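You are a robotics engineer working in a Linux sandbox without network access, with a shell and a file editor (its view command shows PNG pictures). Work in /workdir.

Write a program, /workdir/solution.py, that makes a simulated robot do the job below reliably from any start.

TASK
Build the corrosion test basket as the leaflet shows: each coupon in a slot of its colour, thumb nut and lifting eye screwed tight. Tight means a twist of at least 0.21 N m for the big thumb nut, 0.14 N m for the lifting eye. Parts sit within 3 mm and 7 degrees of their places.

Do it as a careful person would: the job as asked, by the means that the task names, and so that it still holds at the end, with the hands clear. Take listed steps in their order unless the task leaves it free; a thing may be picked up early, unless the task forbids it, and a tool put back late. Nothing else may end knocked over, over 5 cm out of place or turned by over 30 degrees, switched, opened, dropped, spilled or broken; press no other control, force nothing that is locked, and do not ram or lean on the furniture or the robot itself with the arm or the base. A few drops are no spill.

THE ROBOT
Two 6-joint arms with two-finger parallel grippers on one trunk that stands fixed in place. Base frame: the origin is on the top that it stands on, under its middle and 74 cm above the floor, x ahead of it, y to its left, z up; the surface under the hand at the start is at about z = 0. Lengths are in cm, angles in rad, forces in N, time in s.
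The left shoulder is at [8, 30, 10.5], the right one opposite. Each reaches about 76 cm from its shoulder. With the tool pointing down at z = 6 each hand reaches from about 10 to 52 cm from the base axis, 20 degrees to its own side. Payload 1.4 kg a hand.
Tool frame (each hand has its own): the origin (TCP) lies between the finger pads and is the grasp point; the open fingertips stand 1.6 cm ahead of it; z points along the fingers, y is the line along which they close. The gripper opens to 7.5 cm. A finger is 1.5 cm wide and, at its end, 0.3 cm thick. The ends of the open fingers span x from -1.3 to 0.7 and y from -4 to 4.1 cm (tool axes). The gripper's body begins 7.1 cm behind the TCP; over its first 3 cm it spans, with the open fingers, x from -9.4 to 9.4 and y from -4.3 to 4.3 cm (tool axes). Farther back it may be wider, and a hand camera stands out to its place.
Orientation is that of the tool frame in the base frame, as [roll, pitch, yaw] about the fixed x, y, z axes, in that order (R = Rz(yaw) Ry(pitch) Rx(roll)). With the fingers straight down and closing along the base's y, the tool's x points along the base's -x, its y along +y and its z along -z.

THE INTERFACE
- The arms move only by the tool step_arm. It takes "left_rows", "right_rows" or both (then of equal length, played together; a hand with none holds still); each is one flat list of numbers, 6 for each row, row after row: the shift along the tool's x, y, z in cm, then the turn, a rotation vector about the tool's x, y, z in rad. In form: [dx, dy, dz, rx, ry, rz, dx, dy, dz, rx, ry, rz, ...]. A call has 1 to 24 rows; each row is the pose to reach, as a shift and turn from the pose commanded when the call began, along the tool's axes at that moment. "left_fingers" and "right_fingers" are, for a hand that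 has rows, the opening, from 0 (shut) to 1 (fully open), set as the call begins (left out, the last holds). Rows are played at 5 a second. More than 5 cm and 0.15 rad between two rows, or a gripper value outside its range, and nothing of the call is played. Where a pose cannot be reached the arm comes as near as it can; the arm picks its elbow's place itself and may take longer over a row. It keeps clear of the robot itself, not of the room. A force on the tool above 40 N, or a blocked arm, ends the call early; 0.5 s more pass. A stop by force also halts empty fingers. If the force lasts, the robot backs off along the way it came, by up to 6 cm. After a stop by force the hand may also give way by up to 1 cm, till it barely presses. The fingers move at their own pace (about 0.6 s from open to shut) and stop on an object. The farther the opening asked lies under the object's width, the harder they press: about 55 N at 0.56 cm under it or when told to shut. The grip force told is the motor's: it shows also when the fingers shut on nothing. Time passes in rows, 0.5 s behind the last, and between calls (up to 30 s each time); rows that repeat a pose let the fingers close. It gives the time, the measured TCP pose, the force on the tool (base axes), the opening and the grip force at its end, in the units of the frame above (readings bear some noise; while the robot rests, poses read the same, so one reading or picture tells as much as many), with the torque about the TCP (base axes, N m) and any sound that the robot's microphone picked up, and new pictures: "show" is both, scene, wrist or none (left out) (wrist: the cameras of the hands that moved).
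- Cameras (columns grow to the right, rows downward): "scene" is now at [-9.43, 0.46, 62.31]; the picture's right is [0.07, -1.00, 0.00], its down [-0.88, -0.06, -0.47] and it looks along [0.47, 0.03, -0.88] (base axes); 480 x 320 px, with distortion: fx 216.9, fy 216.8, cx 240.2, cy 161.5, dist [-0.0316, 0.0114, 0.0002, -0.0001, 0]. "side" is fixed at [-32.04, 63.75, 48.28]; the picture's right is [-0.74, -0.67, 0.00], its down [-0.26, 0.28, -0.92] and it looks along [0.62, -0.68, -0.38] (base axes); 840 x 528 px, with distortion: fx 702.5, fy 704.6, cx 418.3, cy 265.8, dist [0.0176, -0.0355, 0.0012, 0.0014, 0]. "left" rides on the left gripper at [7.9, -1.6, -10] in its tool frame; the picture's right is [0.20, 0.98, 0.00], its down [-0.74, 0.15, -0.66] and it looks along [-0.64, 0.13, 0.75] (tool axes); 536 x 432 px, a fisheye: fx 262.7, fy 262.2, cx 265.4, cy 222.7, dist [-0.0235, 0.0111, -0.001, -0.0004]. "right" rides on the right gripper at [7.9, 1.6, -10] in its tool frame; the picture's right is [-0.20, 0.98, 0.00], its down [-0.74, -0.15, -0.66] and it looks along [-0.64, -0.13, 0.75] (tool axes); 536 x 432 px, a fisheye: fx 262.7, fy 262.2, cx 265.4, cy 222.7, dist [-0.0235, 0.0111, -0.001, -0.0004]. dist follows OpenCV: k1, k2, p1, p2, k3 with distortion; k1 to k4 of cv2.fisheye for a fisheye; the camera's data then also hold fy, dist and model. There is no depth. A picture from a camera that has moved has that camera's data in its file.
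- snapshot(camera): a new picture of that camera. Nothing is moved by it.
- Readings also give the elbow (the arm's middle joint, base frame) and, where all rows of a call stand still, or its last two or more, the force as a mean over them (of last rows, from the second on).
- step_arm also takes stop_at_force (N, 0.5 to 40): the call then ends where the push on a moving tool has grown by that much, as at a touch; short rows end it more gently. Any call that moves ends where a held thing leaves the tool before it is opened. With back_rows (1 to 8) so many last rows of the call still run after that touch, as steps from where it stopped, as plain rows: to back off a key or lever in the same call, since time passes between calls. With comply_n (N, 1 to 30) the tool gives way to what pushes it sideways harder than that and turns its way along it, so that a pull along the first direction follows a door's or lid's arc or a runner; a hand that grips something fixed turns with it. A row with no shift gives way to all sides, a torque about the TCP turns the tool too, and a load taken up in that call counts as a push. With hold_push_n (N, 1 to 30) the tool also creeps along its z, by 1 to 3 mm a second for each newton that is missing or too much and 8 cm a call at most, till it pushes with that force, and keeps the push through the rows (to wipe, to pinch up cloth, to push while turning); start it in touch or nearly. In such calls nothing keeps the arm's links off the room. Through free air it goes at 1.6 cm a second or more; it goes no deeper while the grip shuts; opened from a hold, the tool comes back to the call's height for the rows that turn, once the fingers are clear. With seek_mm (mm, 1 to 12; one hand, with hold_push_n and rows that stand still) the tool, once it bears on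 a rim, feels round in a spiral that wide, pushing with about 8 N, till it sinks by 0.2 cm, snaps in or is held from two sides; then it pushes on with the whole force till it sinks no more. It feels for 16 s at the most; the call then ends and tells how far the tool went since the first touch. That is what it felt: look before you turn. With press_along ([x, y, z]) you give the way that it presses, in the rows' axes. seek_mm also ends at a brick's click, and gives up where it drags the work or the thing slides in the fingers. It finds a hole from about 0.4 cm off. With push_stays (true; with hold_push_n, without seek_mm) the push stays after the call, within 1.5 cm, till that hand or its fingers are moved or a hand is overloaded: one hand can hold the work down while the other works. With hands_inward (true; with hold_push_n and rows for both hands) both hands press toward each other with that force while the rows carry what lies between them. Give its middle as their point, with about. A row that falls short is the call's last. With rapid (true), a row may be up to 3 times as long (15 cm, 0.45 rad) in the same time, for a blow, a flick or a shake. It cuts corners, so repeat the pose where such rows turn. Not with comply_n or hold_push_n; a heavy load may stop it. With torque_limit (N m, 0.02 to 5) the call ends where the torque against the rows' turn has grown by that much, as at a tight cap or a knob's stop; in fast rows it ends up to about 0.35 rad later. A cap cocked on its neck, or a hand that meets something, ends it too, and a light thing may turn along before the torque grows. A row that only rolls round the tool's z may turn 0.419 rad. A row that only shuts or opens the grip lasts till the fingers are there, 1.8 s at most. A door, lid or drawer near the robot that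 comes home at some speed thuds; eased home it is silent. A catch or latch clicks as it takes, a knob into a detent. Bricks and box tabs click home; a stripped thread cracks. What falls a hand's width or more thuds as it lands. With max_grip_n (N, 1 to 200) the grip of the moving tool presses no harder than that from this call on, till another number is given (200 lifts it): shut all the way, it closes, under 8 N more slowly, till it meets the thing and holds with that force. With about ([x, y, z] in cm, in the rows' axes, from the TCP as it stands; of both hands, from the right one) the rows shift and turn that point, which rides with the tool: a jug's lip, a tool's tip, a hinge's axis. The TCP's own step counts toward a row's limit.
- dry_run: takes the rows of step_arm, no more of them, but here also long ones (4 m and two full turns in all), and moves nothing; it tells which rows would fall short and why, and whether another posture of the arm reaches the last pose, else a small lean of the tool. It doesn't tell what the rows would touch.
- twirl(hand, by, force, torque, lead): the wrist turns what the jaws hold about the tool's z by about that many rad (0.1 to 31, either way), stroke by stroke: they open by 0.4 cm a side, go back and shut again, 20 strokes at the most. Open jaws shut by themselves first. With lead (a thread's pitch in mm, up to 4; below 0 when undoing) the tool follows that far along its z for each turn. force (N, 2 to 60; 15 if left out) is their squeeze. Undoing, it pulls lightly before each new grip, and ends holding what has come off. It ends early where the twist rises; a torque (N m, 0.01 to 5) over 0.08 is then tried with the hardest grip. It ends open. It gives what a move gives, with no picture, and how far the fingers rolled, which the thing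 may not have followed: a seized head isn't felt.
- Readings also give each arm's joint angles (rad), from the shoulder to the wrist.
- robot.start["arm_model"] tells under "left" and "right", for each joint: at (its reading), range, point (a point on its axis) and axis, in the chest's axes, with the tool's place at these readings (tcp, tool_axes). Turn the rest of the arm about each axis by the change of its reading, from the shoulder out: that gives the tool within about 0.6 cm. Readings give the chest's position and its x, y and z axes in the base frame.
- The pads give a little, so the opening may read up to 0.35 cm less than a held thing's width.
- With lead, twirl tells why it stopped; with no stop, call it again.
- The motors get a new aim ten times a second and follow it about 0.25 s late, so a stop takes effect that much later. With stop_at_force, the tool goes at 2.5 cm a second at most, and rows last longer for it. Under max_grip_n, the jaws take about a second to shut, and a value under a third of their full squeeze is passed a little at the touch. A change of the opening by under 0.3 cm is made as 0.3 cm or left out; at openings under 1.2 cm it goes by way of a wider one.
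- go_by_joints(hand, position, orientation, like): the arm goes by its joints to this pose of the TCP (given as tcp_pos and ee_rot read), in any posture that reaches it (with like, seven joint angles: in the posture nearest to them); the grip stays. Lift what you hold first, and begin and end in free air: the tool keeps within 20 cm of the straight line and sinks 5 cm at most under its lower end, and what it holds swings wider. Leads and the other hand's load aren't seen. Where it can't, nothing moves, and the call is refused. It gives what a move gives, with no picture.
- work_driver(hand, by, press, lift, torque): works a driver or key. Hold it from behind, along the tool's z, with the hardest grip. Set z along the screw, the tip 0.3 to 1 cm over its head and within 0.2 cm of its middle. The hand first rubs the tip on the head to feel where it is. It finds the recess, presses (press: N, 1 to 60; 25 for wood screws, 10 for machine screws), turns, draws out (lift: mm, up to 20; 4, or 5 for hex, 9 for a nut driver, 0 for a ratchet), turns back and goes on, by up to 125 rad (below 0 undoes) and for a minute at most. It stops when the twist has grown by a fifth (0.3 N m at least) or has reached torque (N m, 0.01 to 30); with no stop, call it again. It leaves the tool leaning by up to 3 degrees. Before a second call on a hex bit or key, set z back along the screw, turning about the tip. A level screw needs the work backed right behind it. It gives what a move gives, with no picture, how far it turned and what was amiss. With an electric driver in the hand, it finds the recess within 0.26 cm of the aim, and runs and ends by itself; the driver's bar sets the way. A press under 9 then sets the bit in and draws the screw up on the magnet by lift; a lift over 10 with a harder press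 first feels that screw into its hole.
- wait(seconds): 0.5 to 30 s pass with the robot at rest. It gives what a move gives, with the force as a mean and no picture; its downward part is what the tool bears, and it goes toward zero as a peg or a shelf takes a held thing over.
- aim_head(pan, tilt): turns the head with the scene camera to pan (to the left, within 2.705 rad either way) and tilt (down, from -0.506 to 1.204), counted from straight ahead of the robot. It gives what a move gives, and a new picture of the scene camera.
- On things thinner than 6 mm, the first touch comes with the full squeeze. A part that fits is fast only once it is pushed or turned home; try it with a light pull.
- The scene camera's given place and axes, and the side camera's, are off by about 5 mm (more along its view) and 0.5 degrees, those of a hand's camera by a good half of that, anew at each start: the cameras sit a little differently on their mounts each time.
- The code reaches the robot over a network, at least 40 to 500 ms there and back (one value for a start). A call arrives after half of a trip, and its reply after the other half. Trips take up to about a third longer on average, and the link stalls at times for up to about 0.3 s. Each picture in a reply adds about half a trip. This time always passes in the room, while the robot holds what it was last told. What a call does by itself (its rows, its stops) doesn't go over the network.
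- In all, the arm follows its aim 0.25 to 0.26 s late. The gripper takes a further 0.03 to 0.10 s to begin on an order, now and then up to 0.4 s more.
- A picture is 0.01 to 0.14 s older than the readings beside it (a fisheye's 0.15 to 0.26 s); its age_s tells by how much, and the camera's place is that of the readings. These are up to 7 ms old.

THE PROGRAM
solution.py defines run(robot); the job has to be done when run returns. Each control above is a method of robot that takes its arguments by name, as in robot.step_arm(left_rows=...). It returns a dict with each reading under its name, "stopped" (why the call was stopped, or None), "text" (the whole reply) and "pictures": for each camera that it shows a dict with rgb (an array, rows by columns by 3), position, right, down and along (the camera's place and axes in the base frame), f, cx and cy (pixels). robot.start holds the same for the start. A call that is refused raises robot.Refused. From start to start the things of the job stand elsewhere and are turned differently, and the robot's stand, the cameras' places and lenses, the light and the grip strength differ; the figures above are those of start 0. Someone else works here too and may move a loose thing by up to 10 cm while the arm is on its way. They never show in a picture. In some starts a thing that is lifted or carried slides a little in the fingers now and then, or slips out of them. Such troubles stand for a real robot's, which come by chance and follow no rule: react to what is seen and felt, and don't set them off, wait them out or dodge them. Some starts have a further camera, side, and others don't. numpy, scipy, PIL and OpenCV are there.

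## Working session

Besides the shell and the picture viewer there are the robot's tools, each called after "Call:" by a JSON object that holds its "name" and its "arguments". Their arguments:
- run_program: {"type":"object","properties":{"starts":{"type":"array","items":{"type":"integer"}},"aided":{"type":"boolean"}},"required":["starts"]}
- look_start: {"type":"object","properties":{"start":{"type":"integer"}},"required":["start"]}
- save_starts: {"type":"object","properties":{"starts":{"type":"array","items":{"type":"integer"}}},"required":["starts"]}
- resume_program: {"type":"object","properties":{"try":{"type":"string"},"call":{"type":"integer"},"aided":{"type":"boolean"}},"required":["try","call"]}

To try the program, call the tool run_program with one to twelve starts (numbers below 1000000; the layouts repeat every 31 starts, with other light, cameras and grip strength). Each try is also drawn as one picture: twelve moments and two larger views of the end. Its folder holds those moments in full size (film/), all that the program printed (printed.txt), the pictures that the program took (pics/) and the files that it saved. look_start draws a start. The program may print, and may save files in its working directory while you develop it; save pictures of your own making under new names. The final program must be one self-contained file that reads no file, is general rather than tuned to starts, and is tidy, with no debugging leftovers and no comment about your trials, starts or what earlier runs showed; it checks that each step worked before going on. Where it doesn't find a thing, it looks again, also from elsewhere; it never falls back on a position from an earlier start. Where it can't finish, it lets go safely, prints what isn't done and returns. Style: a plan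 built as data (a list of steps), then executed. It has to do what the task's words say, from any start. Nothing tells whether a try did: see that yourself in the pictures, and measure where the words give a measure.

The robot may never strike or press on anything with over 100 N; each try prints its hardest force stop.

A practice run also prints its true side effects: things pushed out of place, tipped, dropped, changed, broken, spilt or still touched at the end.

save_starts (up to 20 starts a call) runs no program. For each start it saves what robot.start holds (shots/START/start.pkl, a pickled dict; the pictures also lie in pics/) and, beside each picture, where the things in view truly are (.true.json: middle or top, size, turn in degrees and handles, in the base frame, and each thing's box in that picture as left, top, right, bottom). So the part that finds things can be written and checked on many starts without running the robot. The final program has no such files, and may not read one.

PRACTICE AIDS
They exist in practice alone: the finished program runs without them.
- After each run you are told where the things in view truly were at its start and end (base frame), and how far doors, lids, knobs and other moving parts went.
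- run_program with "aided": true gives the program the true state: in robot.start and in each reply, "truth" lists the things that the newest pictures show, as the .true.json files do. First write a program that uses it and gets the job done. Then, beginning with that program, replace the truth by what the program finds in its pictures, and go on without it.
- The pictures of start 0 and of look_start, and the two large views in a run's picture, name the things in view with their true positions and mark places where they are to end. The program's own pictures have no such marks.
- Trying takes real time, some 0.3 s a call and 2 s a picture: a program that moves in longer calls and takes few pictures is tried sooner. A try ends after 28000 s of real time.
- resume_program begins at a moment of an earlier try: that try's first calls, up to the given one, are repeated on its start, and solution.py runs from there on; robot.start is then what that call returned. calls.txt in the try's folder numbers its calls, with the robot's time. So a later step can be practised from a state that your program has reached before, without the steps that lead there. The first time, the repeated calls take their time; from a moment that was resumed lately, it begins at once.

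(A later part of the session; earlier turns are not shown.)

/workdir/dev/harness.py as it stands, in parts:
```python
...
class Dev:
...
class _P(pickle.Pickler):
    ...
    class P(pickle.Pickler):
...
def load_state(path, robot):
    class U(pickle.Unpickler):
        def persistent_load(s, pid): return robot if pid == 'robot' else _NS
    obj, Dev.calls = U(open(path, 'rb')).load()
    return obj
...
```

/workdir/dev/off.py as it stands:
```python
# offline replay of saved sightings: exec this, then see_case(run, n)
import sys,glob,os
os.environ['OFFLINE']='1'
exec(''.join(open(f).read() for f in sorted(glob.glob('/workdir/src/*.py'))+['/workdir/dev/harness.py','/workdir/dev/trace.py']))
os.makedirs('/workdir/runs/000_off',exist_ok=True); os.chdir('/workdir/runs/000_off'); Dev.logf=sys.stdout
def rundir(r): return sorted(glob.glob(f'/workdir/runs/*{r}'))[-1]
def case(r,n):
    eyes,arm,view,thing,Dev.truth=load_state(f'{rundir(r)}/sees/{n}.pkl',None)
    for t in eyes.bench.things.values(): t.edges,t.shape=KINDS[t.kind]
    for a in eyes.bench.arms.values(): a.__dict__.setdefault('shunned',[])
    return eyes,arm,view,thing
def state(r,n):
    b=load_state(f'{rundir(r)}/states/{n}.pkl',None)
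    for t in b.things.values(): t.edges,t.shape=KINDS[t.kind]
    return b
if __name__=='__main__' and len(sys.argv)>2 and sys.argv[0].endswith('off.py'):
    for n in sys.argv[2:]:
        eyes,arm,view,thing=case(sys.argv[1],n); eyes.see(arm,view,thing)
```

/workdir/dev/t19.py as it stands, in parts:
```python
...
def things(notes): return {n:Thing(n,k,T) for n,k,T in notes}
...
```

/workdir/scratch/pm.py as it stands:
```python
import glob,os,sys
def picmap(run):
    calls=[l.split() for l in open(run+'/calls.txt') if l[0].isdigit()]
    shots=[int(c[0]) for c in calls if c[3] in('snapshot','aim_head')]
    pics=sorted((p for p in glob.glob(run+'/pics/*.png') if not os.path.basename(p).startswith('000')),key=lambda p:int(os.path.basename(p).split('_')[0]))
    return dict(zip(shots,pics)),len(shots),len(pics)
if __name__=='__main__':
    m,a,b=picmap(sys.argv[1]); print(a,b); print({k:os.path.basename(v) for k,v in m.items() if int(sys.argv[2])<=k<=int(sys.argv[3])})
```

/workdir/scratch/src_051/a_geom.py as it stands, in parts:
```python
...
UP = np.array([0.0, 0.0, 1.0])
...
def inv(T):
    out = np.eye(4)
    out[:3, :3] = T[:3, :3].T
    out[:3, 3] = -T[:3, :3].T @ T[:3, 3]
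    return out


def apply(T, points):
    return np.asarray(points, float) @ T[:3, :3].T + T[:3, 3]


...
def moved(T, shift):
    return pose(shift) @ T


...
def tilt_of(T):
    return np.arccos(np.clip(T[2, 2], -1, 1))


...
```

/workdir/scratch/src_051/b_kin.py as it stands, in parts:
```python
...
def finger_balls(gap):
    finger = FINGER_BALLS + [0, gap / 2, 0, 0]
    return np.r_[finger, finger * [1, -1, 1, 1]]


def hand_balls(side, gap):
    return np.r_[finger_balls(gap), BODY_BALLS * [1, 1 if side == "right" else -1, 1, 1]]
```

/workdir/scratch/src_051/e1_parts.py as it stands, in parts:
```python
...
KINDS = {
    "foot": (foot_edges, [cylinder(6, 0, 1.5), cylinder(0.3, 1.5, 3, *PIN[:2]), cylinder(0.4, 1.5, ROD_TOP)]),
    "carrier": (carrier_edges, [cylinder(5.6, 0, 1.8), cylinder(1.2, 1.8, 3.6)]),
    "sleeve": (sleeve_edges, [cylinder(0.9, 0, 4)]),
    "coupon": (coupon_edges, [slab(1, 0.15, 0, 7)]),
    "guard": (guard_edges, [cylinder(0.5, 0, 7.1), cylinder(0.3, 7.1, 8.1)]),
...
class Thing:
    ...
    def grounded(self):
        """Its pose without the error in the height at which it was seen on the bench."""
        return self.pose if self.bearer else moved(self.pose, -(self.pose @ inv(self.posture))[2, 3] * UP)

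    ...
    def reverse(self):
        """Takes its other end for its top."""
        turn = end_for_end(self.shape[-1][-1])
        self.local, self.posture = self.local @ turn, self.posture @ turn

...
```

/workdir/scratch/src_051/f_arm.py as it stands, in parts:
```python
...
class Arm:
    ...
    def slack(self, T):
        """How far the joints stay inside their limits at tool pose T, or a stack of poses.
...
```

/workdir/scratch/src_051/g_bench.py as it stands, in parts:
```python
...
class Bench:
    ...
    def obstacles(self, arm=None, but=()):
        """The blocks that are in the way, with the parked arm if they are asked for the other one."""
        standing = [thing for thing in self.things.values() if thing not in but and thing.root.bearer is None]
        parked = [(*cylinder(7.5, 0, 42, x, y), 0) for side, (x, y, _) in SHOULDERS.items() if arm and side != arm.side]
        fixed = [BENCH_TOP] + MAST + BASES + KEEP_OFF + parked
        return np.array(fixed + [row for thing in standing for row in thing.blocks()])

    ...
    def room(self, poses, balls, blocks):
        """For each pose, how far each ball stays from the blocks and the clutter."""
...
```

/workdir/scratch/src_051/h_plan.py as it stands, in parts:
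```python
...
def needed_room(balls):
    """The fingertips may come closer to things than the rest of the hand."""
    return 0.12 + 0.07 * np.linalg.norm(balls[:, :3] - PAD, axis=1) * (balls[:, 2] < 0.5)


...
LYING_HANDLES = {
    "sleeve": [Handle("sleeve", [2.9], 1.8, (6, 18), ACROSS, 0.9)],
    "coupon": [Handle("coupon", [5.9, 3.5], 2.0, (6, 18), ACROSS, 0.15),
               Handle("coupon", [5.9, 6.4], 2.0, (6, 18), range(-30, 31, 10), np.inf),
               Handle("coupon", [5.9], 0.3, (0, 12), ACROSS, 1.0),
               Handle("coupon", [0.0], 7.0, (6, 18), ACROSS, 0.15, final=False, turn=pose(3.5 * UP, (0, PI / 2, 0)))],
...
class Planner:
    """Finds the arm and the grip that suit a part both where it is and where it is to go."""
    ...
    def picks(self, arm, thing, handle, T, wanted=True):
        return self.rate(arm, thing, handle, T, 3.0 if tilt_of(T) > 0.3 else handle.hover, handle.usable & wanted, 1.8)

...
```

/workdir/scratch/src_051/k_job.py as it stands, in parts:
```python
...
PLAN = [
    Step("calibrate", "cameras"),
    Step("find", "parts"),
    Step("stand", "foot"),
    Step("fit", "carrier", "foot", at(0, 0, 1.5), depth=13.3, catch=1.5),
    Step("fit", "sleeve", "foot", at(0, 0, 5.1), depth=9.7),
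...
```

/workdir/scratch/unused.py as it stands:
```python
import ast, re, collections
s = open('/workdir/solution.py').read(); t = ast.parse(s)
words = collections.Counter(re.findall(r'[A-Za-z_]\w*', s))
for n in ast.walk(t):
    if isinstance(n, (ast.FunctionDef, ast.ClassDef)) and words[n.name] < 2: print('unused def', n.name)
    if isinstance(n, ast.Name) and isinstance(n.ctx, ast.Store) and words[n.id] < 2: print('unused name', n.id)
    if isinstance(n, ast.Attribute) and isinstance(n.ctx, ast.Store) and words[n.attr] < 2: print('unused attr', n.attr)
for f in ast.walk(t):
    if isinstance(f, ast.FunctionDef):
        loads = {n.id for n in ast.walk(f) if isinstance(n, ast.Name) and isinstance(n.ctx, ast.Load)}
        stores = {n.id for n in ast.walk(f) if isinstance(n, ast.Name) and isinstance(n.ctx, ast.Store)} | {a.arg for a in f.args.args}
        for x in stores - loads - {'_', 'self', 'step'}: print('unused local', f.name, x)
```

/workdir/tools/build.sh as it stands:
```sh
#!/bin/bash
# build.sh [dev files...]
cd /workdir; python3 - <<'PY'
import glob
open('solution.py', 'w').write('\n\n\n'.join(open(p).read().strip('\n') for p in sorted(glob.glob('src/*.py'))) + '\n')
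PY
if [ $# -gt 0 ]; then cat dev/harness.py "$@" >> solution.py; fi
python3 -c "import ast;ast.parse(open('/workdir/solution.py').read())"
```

```bash
cd /workdir; for s in 254 247 249 251 256 258; do echo "== $s"; grep -h "SIMULATED\|=inspect\|TROUBLE\|\] \.*pick " runs/053_start$s/log.txt | awk '/SIMULATED/{f=1} f' | grep -v "simulated slip\|w0.3 lean" | cut -c1-190 | sed 's/\.\.\.*//; s/  */ /g' | head -24; done
```

```text
== 254
[ 348 772.9] SIMULATED SLIP at [18.27 4.55 13.48]
[ 368 823.2] =inspect [left,] coupon 4 est [14.58 1.49 -0.24] yaw -148.0 tilt 90.0 TRUE [13.5, 4.7, 0.2] z0 0.0 yaw -148.0 tilt 90
[ 369 823.2] pick coupon 4 grip(1.9 right w2.0 lean -57/57 to carrier)
[ 408 907.2] SIMULATED SLIP at [23.59 5.56 13.39]
[ 425 939.6] =inspect [left,] coupon 5 est [27.63 3.75 -0.24] yaw 159.8 tilt 90.0 TRUE [29.7, 7.6, 0.2] z0 0.0 yaw 160.0 tilt 90
[ 426 939.6] pick coupon 5 grip(1.6 left w2.0 lean -50/50 to carrier)
== 247
[ 141 318.8] SIMULATED SLIP at [28.52 21.52 13.81]
[ 158 349.9] =inspect [left,] coupon 2 est [27.72 26.03 0.11] yaw -108.5 tilt 90.0 TRUE [23.9, 27.5, 0.2] z0 0.0 yaw 72.0 tilt 90
[ 159 349.9] pick coupon 2 grip(0.9 left w7.0 lean -0/90 to None)
[ 177 394.8] pick coupon 2 grip(1.8 left w2.0 lean 65/65 to rack)
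[ 237 516.8] SIMULATED SLIP at [26.5 21.08 13.06]
[ 254 545.6] =inspect [left,] coupon 3 est [26.36 20.94 3.42] yaw -61.4 tilt 90.0 TRUE [22.9, 19.6, 3.6] z0 3.4 yaw -61.0 tilt 90
[ 255 545.6] pick coupon 3 grip(2.2 left w2.0 lean -50/50 to carrier)
[ 333 703.1] SIMULATED SLIP at [29.16 14.49 13.81]
[ 353 752.9] =inspect [right,] coupon 6 est [30.3 9.04 0.03] yaw -108.3 tilt 90.0 TRUE [26.9, 10.6, 0.2] z0 0.0 yaw 72.0 tilt 90
[ 354 752.9] pick coupon 6 grip(1.7 left w2.0 lean 90/90 to None)
[ 374 805.4] pick coupon 6 grip(2.0 right w2.0 lean -50/50 to rack)
== 249
[ 129 285.3] SIMULATED SLIP at [27.81 14.39 13.18]
[ 146 318.5] =inspect [left,] coupon 2 est [28.58 14.74 3.31] yaw -134.9 tilt 90.0 TRUE [24.7, 16.9, 3.6] z0 3.4 yaw 45.0 tilt 90
[ 147 318.5] pick coupon 2 grip(0.8 left w7.0 lean -0/90 to None)
[ 163 357.3] pick coupon 2 grip(1.7 right w2.0 lean 90/90 to None)
[ 181 403.3] pick coupon 2 grip(2.0 right w2.0 lean -50/50 to rack)
[ 237 527.0] SIMULATED SLIP at [25.13 15.69 13.92]
[ 254 558.7] =inspect [left,] coupon 3 est [25.18 15.45 3.63] yaw -89.6 tilt 90.0 TRUE [20.6, 15.0, 3.6] z0 3.4 yaw -90.0 tilt 90
[ 255 558.7] pick coupon 3 grip(1.9 left w2.0 lean -50/50 to carrier)
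[ 262 577.9] TROUBLE the left arm was stopped: out of reach
[ 263 578.8] TROUBLE the left arm was stopped: out of reach
[ 264 579.8] TROUBLE the left arm was stopped: out of reach
[ 338 728.6] SIMULATED SLIP at [24.96 7.99 14.18]
[ 355 762.5] =inspect [right,] coupon 6 est [32.19 6.92 0.12] yaw -67.0 tilt 90.0 TRUE [28.0, 5.3, 0.2] z0 0.0 yaw -67.0 tilt 90
[ 356 762.5] pick coupon 6 grip(0.8 right w7.0 lean -0/90 to None)
[ 371 795.6] pick coupon 6 grip(2.0 right w2.0 lean -50/50 to rack)
== 251
[ 123 267.2] SIMULATED SLIP at [21.45 -0.09 12.74]
[ 143 318.1] =inspect [right,] coupon 2 est [21.86 0.18 3.3 ] yaw -31.5 tilt 90.0 TRUE [20.5, -2.6, 3.6] z0 3.4 yaw -33.0 tilt 90
[ 144 318.1] pick coupon 2 grip(1.7 left w2.0 lean 90/90 to None)
[ 164 371.3] pick coupon 2 grip(2.1 right w2.0 lean 65/65 to carrier)
[ 195 445.1] TROUBLE the right arm was stopped: stopped in row 6 (right hand): the held thing left the tool; the commanded pose is now the measured one
[ 213 477.5] SIMULATED SLIP at [19.59 -4.55 13.52]
[ 224 502.0] =inspect [right,] coupon 3 est [ 22.3 -11.48 0.21] yaw -129.5 tilt 90.0 TRUE [20.4, -8.8, 0.2] z0 0.0 yaw 51.0 tilt 90
[ 225 502.0] pick coupon 3 grip(0.7 right w2.0 lean 75/75 to None)
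[ 241 543.4] pick coupon 3 grip(1.7 right w2.0 lean 65/65 to carrier)
[ 334 714.7] SIMULATED SLIP at [27.18 -0.65 13.67]
[ 351 748.7] =inspect [left,] coupon 6 est [32.68 -7.5 0.23] yaw -174.5 tilt 90.0 TRUE [33.3, -3.6, 0.2] z0 0.0 yaw -174.0 tilt 90
[ 352 748.7] pick coupon 6 grip(1.5 right w2.0 lean 75/75 to None)
[ 371 800.1] pick coupon 6 grip(1.7 right w2.0 lean 65/65 to rack)
== 256
[ 139 318.9] SIMULATED SLIP at [35.5 14.27 13.47]
[ 159 372.3] =inspect [right,] coupon 1 est [36.5 13.67 3.17] yaw -48.8 tilt 90.0 TRUE [33.1, 10.9, 3.6] z0 3.4 yaw -45.0 tilt 90
[ 160 372.3] pick coupon 1 grip(2.0 left w2.0 lean 57/57 to carrier)
[ 218 512.9] SIMULATED SLIP at [34.85 20.18 13.75]
[ 236 549.3] =inspect [left,] coupon 3 est [40.88 15.96 0.18] yaw -157.0 tilt 90.0 TRUE [39.4, 19.0, 0.2] z0 0.0 yaw 22.0 tilt 90
[ 237 549.3] pick coupon 3 grip(0.2 left w7.0 lean -0/90 to None)
[ 254 594.0] pick coupon 3 grip(1.5 left w2.0 lean -90/90 to None)
[ 272 632.9] pick coupon 3 grip(1.8 left w2.0 lean 65/65 to carrier)
[ 353 808.9] SIMULATED SLIP at [31.73 12.78 13.14]
[ 379 869.0] =inspect None coupon 6 est [32.28 11.06 9.71] yaw 101.1 tilt 159.3 TRUE [31.8, 11.7, 6.4] z0 2.8 yaw -110.0 tilt 22
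[ 391 889.9] =inspect None coupon 6 est [43.29 0.83 1.8 ] yaw -135.0 tilt 90.0 TRUE [35.0, 13.7, 5.5] z0 2.0 yaw 134.0 tilt 4
[ 403 912.0] =inspect None coupon 6 est [42.55 0.41 0.87] yaw -91.4 tilt 75.0 TRUE [35.0, 13.7, 5.5] z0 2.0 yaw 134.0 tilt 4
[ 414 947.8] =inspect [left,] coupon 6 est [34.57 8.56 3.78] yaw -149.4 tilt 115.0 TRUE [31.8, 11.7, 6.4] z0 2.8 yaw -110.0 tilt 22
[ 425 982.1] TROUBLE the fingers missed the coupon 6
[ 446 1036.9] =inspect None coupon 6 est [31.91 11.06 9.41] yaw 96.0 tilt 159.1 TRUE [31.8, 11.7, 6.4] z0 2.8 yaw -110.0 tilt 22
[ 455 1065.5] =inspect None coupon 6 est [42.21 9.59 0.95] yaw 0.0 tilt 90.0 TRUE [35.0, 13.7, 5.5] z0 2.0 yaw 134.0 tilt 4
[ 470 1101.9] =inspect None coupon 6 est [43.3 0.58 2.28] yaw 77.9 tilt 98.6 TRUE [35.0, 13.7, 5.5] z0 2.0 yaw 134.0 tilt 4
[ 479 1130.8] =inspect None coupon 6 est [36.2 10.9 1.65] yaw 0.0 tilt 90.0 TRUE [35.0, 13.7, 5.5] z0 2.0 yaw 134.0 tilt 4
[ 488 1158.5] TROUBLE cannot find the coupon 6
[ 545 1294.4] =inspect [right,] coupon 6 est [34.04 13.96 1.89] yaw 76.3 tilt 20.5 TRUE [35.0, 13.7, 5.5] z0 2.0 yaw 134.0 tilt 4
[ 545 1294.4] TROUBLE the coupon 6 is not seen in its place
[ 548 1298.1] pick coupon 6 grip(2.0 left w2.0 lean 57/57 to rack)
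[ 554 1320.9] pick coupon 6 grip(2.2 left w2.0 lean 20/20 to rack)
[ 557 1327.5] pick coupon 6 grip(2.2 left w2.0 lean 20/20 to rack)
== 258
[ 144 292.6] SIMULATED SLIP at [32.43 8.37 13.86]
[ 180 377.6] =inspect [right,] coupon 2 est [32.87 8.63 3.65] yaw -46.7 tilt 90.0 TRUE [30.3, 6.4, 3.6] z0 3.4 yaw -46.0 tilt 90
[ 180 377.6] TROUBLE the coupon 2 is not seen in its place
[ 183 388.7] TROUBLE no grip suits the coupon 2
[ 192 416.4] .=inspect [right,] coupon 2 est [33.13 8.78 3.27] yaw -46.4 tilt 90.0 TRUE [30.3, 6.4, 3.6] z0 3.4 yaw -46.0 tilt 90
[ 196 425.5] .=inspect [right,] coupon 2 est [33.17 8.7 3.41] yaw -46.2 tilt 90.0 TRUE [30.3, 6.4, 3.6] z0 3.4 yaw -46.0 tilt 90
[ 205 451.1] .=inspect None coupon 2 est [40.71 23.07 0.95] yaw 0.0 tilt 90.0 TRUE [30.3, 6.4, 3.6] z0 3.4 yaw -46.0 tilt 90
[ 209 459.0] .=inspect None coupon 2 est [44.29 28.41 0.95] yaw 0.0 tilt 90.0 TRUE [30.3, 6.4, 3.6] z0 3.4 yaw -46.0 tilt 90
[ 218 482.4] .=inspect None coupon 2 est [24.33 -3.82 1.95] yaw 0.0 tilt 90.0 TRUE [29.0, 1.0, 3.9] z0 0.4 yaw -108.0 tilt 0
[ 230 525.2] .=inspect None coupon 2 est [41.55 -6.92 1.95] yaw 0.0 tilt 90.0 TRUE [41.0, -3.0, 3.9] z0 0.4 yaw -108.0 tilt 0
[ 247 567.5] .=inspect [left,] coupon 2 est [29.75 2.47 0.15] yaw -108.9 tilt 90.0 TRUE [29.0, 1.0, 3.9] z0 0.4 yaw -108.0 tilt 0
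[ 263 606.4] =inspect [right,] coupon 2 est [33.09 8.8 3.23] yaw -46.3 tilt 90.0 TRUE [30.3, 6.4, 3.6] z0 3.4 yaw -46.0 tilt 90
[ 263 606.4] TROUBLE no grip suits the coupon 2
[ 266 617.7] TROUBLE no grip suits the coupon 2
[ 269 625.1] TROUBLE no grip suits the coupon 2
```

```bash
cd /workdir && ls runs/053_start258/sees | sort -n | tail -3; cat > scratch/s258.py <<'EOF'
exec(open('/workdir/dev/insp.py').read())
Dev.logf=open('/dev/null','w'); fit=_fit
run='/workdir/runs/053_start258'
n=max(int(os.path.basename(p)[:-4]) for p in glob.glob(run+'/sees/*.pkl'))
eyes,_,_,_,truth=load_state(f'{run}/sees/{n}.pkl',None); bench=eyes.bench
for t in bench.things.values(): t.edges,t.shape=KINDS[t.kind]
st=max(int(os.path.basename(p)[:-4]) for p in glob.glob(run+'/states/*.pkl'))
bench.clutter=load_state(f'{run}/states/{st}.pkl',None).bench.clutter
thing=bench.things['coupon 2']; P=Planner(bench); base=bench.things['carrier']; step=PLAN[6]
print(thing.middle, thing.grounded[:3,3], tilt_of(thing.pose), apply(inv(base.pose),thing.middle))
for rev in range(2):
    print([[round(P.picks(a,thing,h,thing.grounded).max(),2) for h in LYING_HANDLES['coupon']] for a in bench.arms.values()])
    for a in bench.arms.values():
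      for hi in (0,3):
        h=LYING_HANDLES['coupon'][hi]; tools=thing.grounded@h.holds[h.usable]; sl=np.minimum(a.slack(tools),a.slack(moved(tools,3*UP)))
        balls=np.r_[hand_balls(a.side,min(h.width+1.8,7.5)),finger_balls(h.width)]
        ratio=bench.room(tools,balls,bench.obstacles(a,[thing]))/needed_room(balls)
        ok=sl>0.04
        print(a.side,hi,[(round(s,2),round(r[balls[:,2]>.5].min(),1),round(r[balls[:,2]<=.5].min(),1)) for s,r in zip(sl[ok].tolist(),ratio[ok].astype(float))][:14])
    thing.reverse()
EOF
python scratch/s258.py | sed 's/np.float64//g'
```

```text
214.pkl
217.pkl
220.pkl
[30.42  6.39  3.23] [33.    8.76  3.45] 1.5707963267948963 [4.03 1.86 1.73]
[[(0.0), (0.0), (0.0), (0.0)], [(0.0), (0.0), (0.0), (0.0)]]
left 0 [(0.26, (0.6), (-1.1)), (0.3, (0.6), (-0.7)), (0.33, (0.7), (-0.9)), (0.35, (0.6), (-0.4)), (0.33, (0.6), (-1.3)), (0.26, (0.6), (-1.9)), (0.16, (0.6), (-0.6)), (0.24, (0.6), (-1.2)), (0.29, (0.7), (-1.3)), (0.33, (0.9), (-1.7)), (0.35, (-0.1), (-1.7)), (0.33, (-0.6), (-1.6)), (0.28, (-0.6), (-2.8)), (0.31, (-3.2), (-1.8))]
left 3 [(0.29, (0.6), (-0.8)), (0.62, (0.6), (0.0)), (0.82, (0.6), (-0.4))]
right 0 [(0.94, (0.6), (-0.6)), (0.98, (0.6), (-1.2)), (0.78, (0.7), (-1.3)), (0.51, (0.9), (-1.7)), (0.08, (-0.1), (-1.7)), (1.04, (-2.4), (-1.5)), (0.97, (-2.1), (-1.8)), (0.74, (-1.9), (-1.4)), (0.46, (-1.6), (-2.0))]
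right 3 [(0.32, (0.6), (-1.4)), (0.31, (0.6), (-0.9)), (0.27, (0.6), (-1.0)), (0.18, (0.6), (-0.8)), (0.05, (0.6), (0.0)), (0.29, (0.6), (-0.7)), (0.28, (0.6), (-0.1)), (0.25, (0.6), (0.1)), (0.21, (0.6), (-0.6)), (0.11, (0.6), (-0.5))]
[[(0.0), (0.0), (0.0), (0.0)], [(0.0), (0.0), (0.0), (0.0)]]
left 0 [(0.15, (-0.7), (-0.7)), (0.21, (-0.5), (-0.6)), (0.28, (-0.5), (-1.3)), (0.34, (-0.7), (-2.4)), (0.36, (-1.1), (-2.1)), (0.35, (-1.4), (-2.1)), (0.05, (-1.6), (-1.8)), (0.13, (-1.6), (-1.6)), (0.21, (-1.6), (-2.3)), (0.28, (-1.6), (-1.7)), (0.35, (-1.6), (-1.8)), (0.38, (-1.4), (-1.8)), (0.37, (-1.2), (-1.9)), (0.2, (-2.6), (-2.3))]
left 3 [(0.62, (0.6), (-0.6)), (0.76, (0.6), (-0.7)), (0.84, (0.6), (-0.8)), (0.62, (0.6), (0.0)), (0.29, (0.6), (-0.8))]
right 0 [(0.39, (-1.1), (-2.1)), (0.85, (-1.4), (-2.1)), (0.46, (-1.6), (-2.0)), (0.88, (-2.0), (-1.6))]
right 3 [(0.11, (0.6), (-0.5)), (0.21, (0.6), (-0.6)), (0.27, (0.6), (0.2)), (0.05, (0.6), (0.0)), (0.18, (0.6), (-0.8)), (0.27, (0.6), (-1.0)), (0.32, (0.6), (-1.3))]
```

```bash
cd /workdir && tools/build.sh && python scratch/unused.py; awk 'length>120' solution.py | wc -l; python -c "import solution"; grep -n "Dev\b\|open(\|pickle\|truth" solution.py; diff scratch/solution_050.py solution.py; cp solution.py scratch/solution_054.py
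```

```text
unused local washer_edges eye
unused local rack_edges eye
0
767c767
<     def cover(self, points, but=()):
---
>     def cover(self, points, but=(), mark="known"):
772c772
<             self.colours[inside & ~self.among(but)] = self.NAMES.index("known")
---
>             self.colours[inside & ~self.among(but)] = self.NAMES.index(mark)
1732,1733c1732,1733
<     def single_out(self, survey, thing, margin):
<         """Leaves out of a survey what might be taken for this small part."""
---
>     def single_out(self, survey, thing, margin, grounds=()):
>         """Leaves out of a survey what might be taken for this small part. The discs of the grounds count as bench."""
1734a1735,1737
>             blocks = other.blocks()
>             if other.kind in grounds:
>                 survey.cover(corners(*blocks.pop(0)), {*COLOURS[thing.kind], "known"}, "bench")
1736c1739
<                 survey.explain(other.blocks(), margin, COLOURS[thing.kind] - COLOURS[other.kind])
---
>                 survey.explain(blocks, margin, COLOURS[thing.kind] - COLOURS[other.kind])
2038,2039c2041,2044
<     def look_at(self, thing, arms, tries=2):
<         """Looks at a thing from above, and from elsewhere if it is not seen. Returns the arm and its view, or None."""
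---
>     def look_at(self, thing, arms, tries=2, sightings=1):
>         """Looks at a thing from one place after another until it is seen often enough.
> 
>         Returns the last arm and its view, or None."""
2044,2045c2049,2052
<                 return arm, view
<             if self.eyes.survey().is_bare(thing.middle):
---
>                 sightings -= 1
>                 if not sightings:
>                     return arm, view
>             elif self.eyes.survey().is_bare(thing.middle):
2073a2081
>         grounds = ("foot", "carrier") if thing.kind == "coupon" else ()
2076c2084
<             surveys.append(self.eyes.single_out(self.eyes.survey(arm), thing, 0.25))
---
>             surveys.append(self.eyes.single_out(self.eyes.survey(arm), thing, 0.25, grounds))
2278,2279c2286,2291
<         """Makes sure that the thing is in its place. If it is not seen there, looks for the foot, then for it."""
<         if not (self.eyes.see(arm, arm.look(), thing) or self.look_at(thing, self.arms, 3 + 3 * thing.mishaps)):
---
>         """Makes sure that the thing is in its place. If it is not seen there, looks for the foot, then for it.
> 
>         After a mishap a slender part has to be seen twice, for one that lies may look upright from one side."""
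>         wary = thing.slotted and thing.mishaps > 0
>         at_a_glance = not wary and self.eyes.see(arm, arm.look(), thing)
>         if not (at_a_glance or self.look_at(thing, self.arms, 3 + 3 * min(thing.mishaps, 2), 2 if wary else 1)):
```

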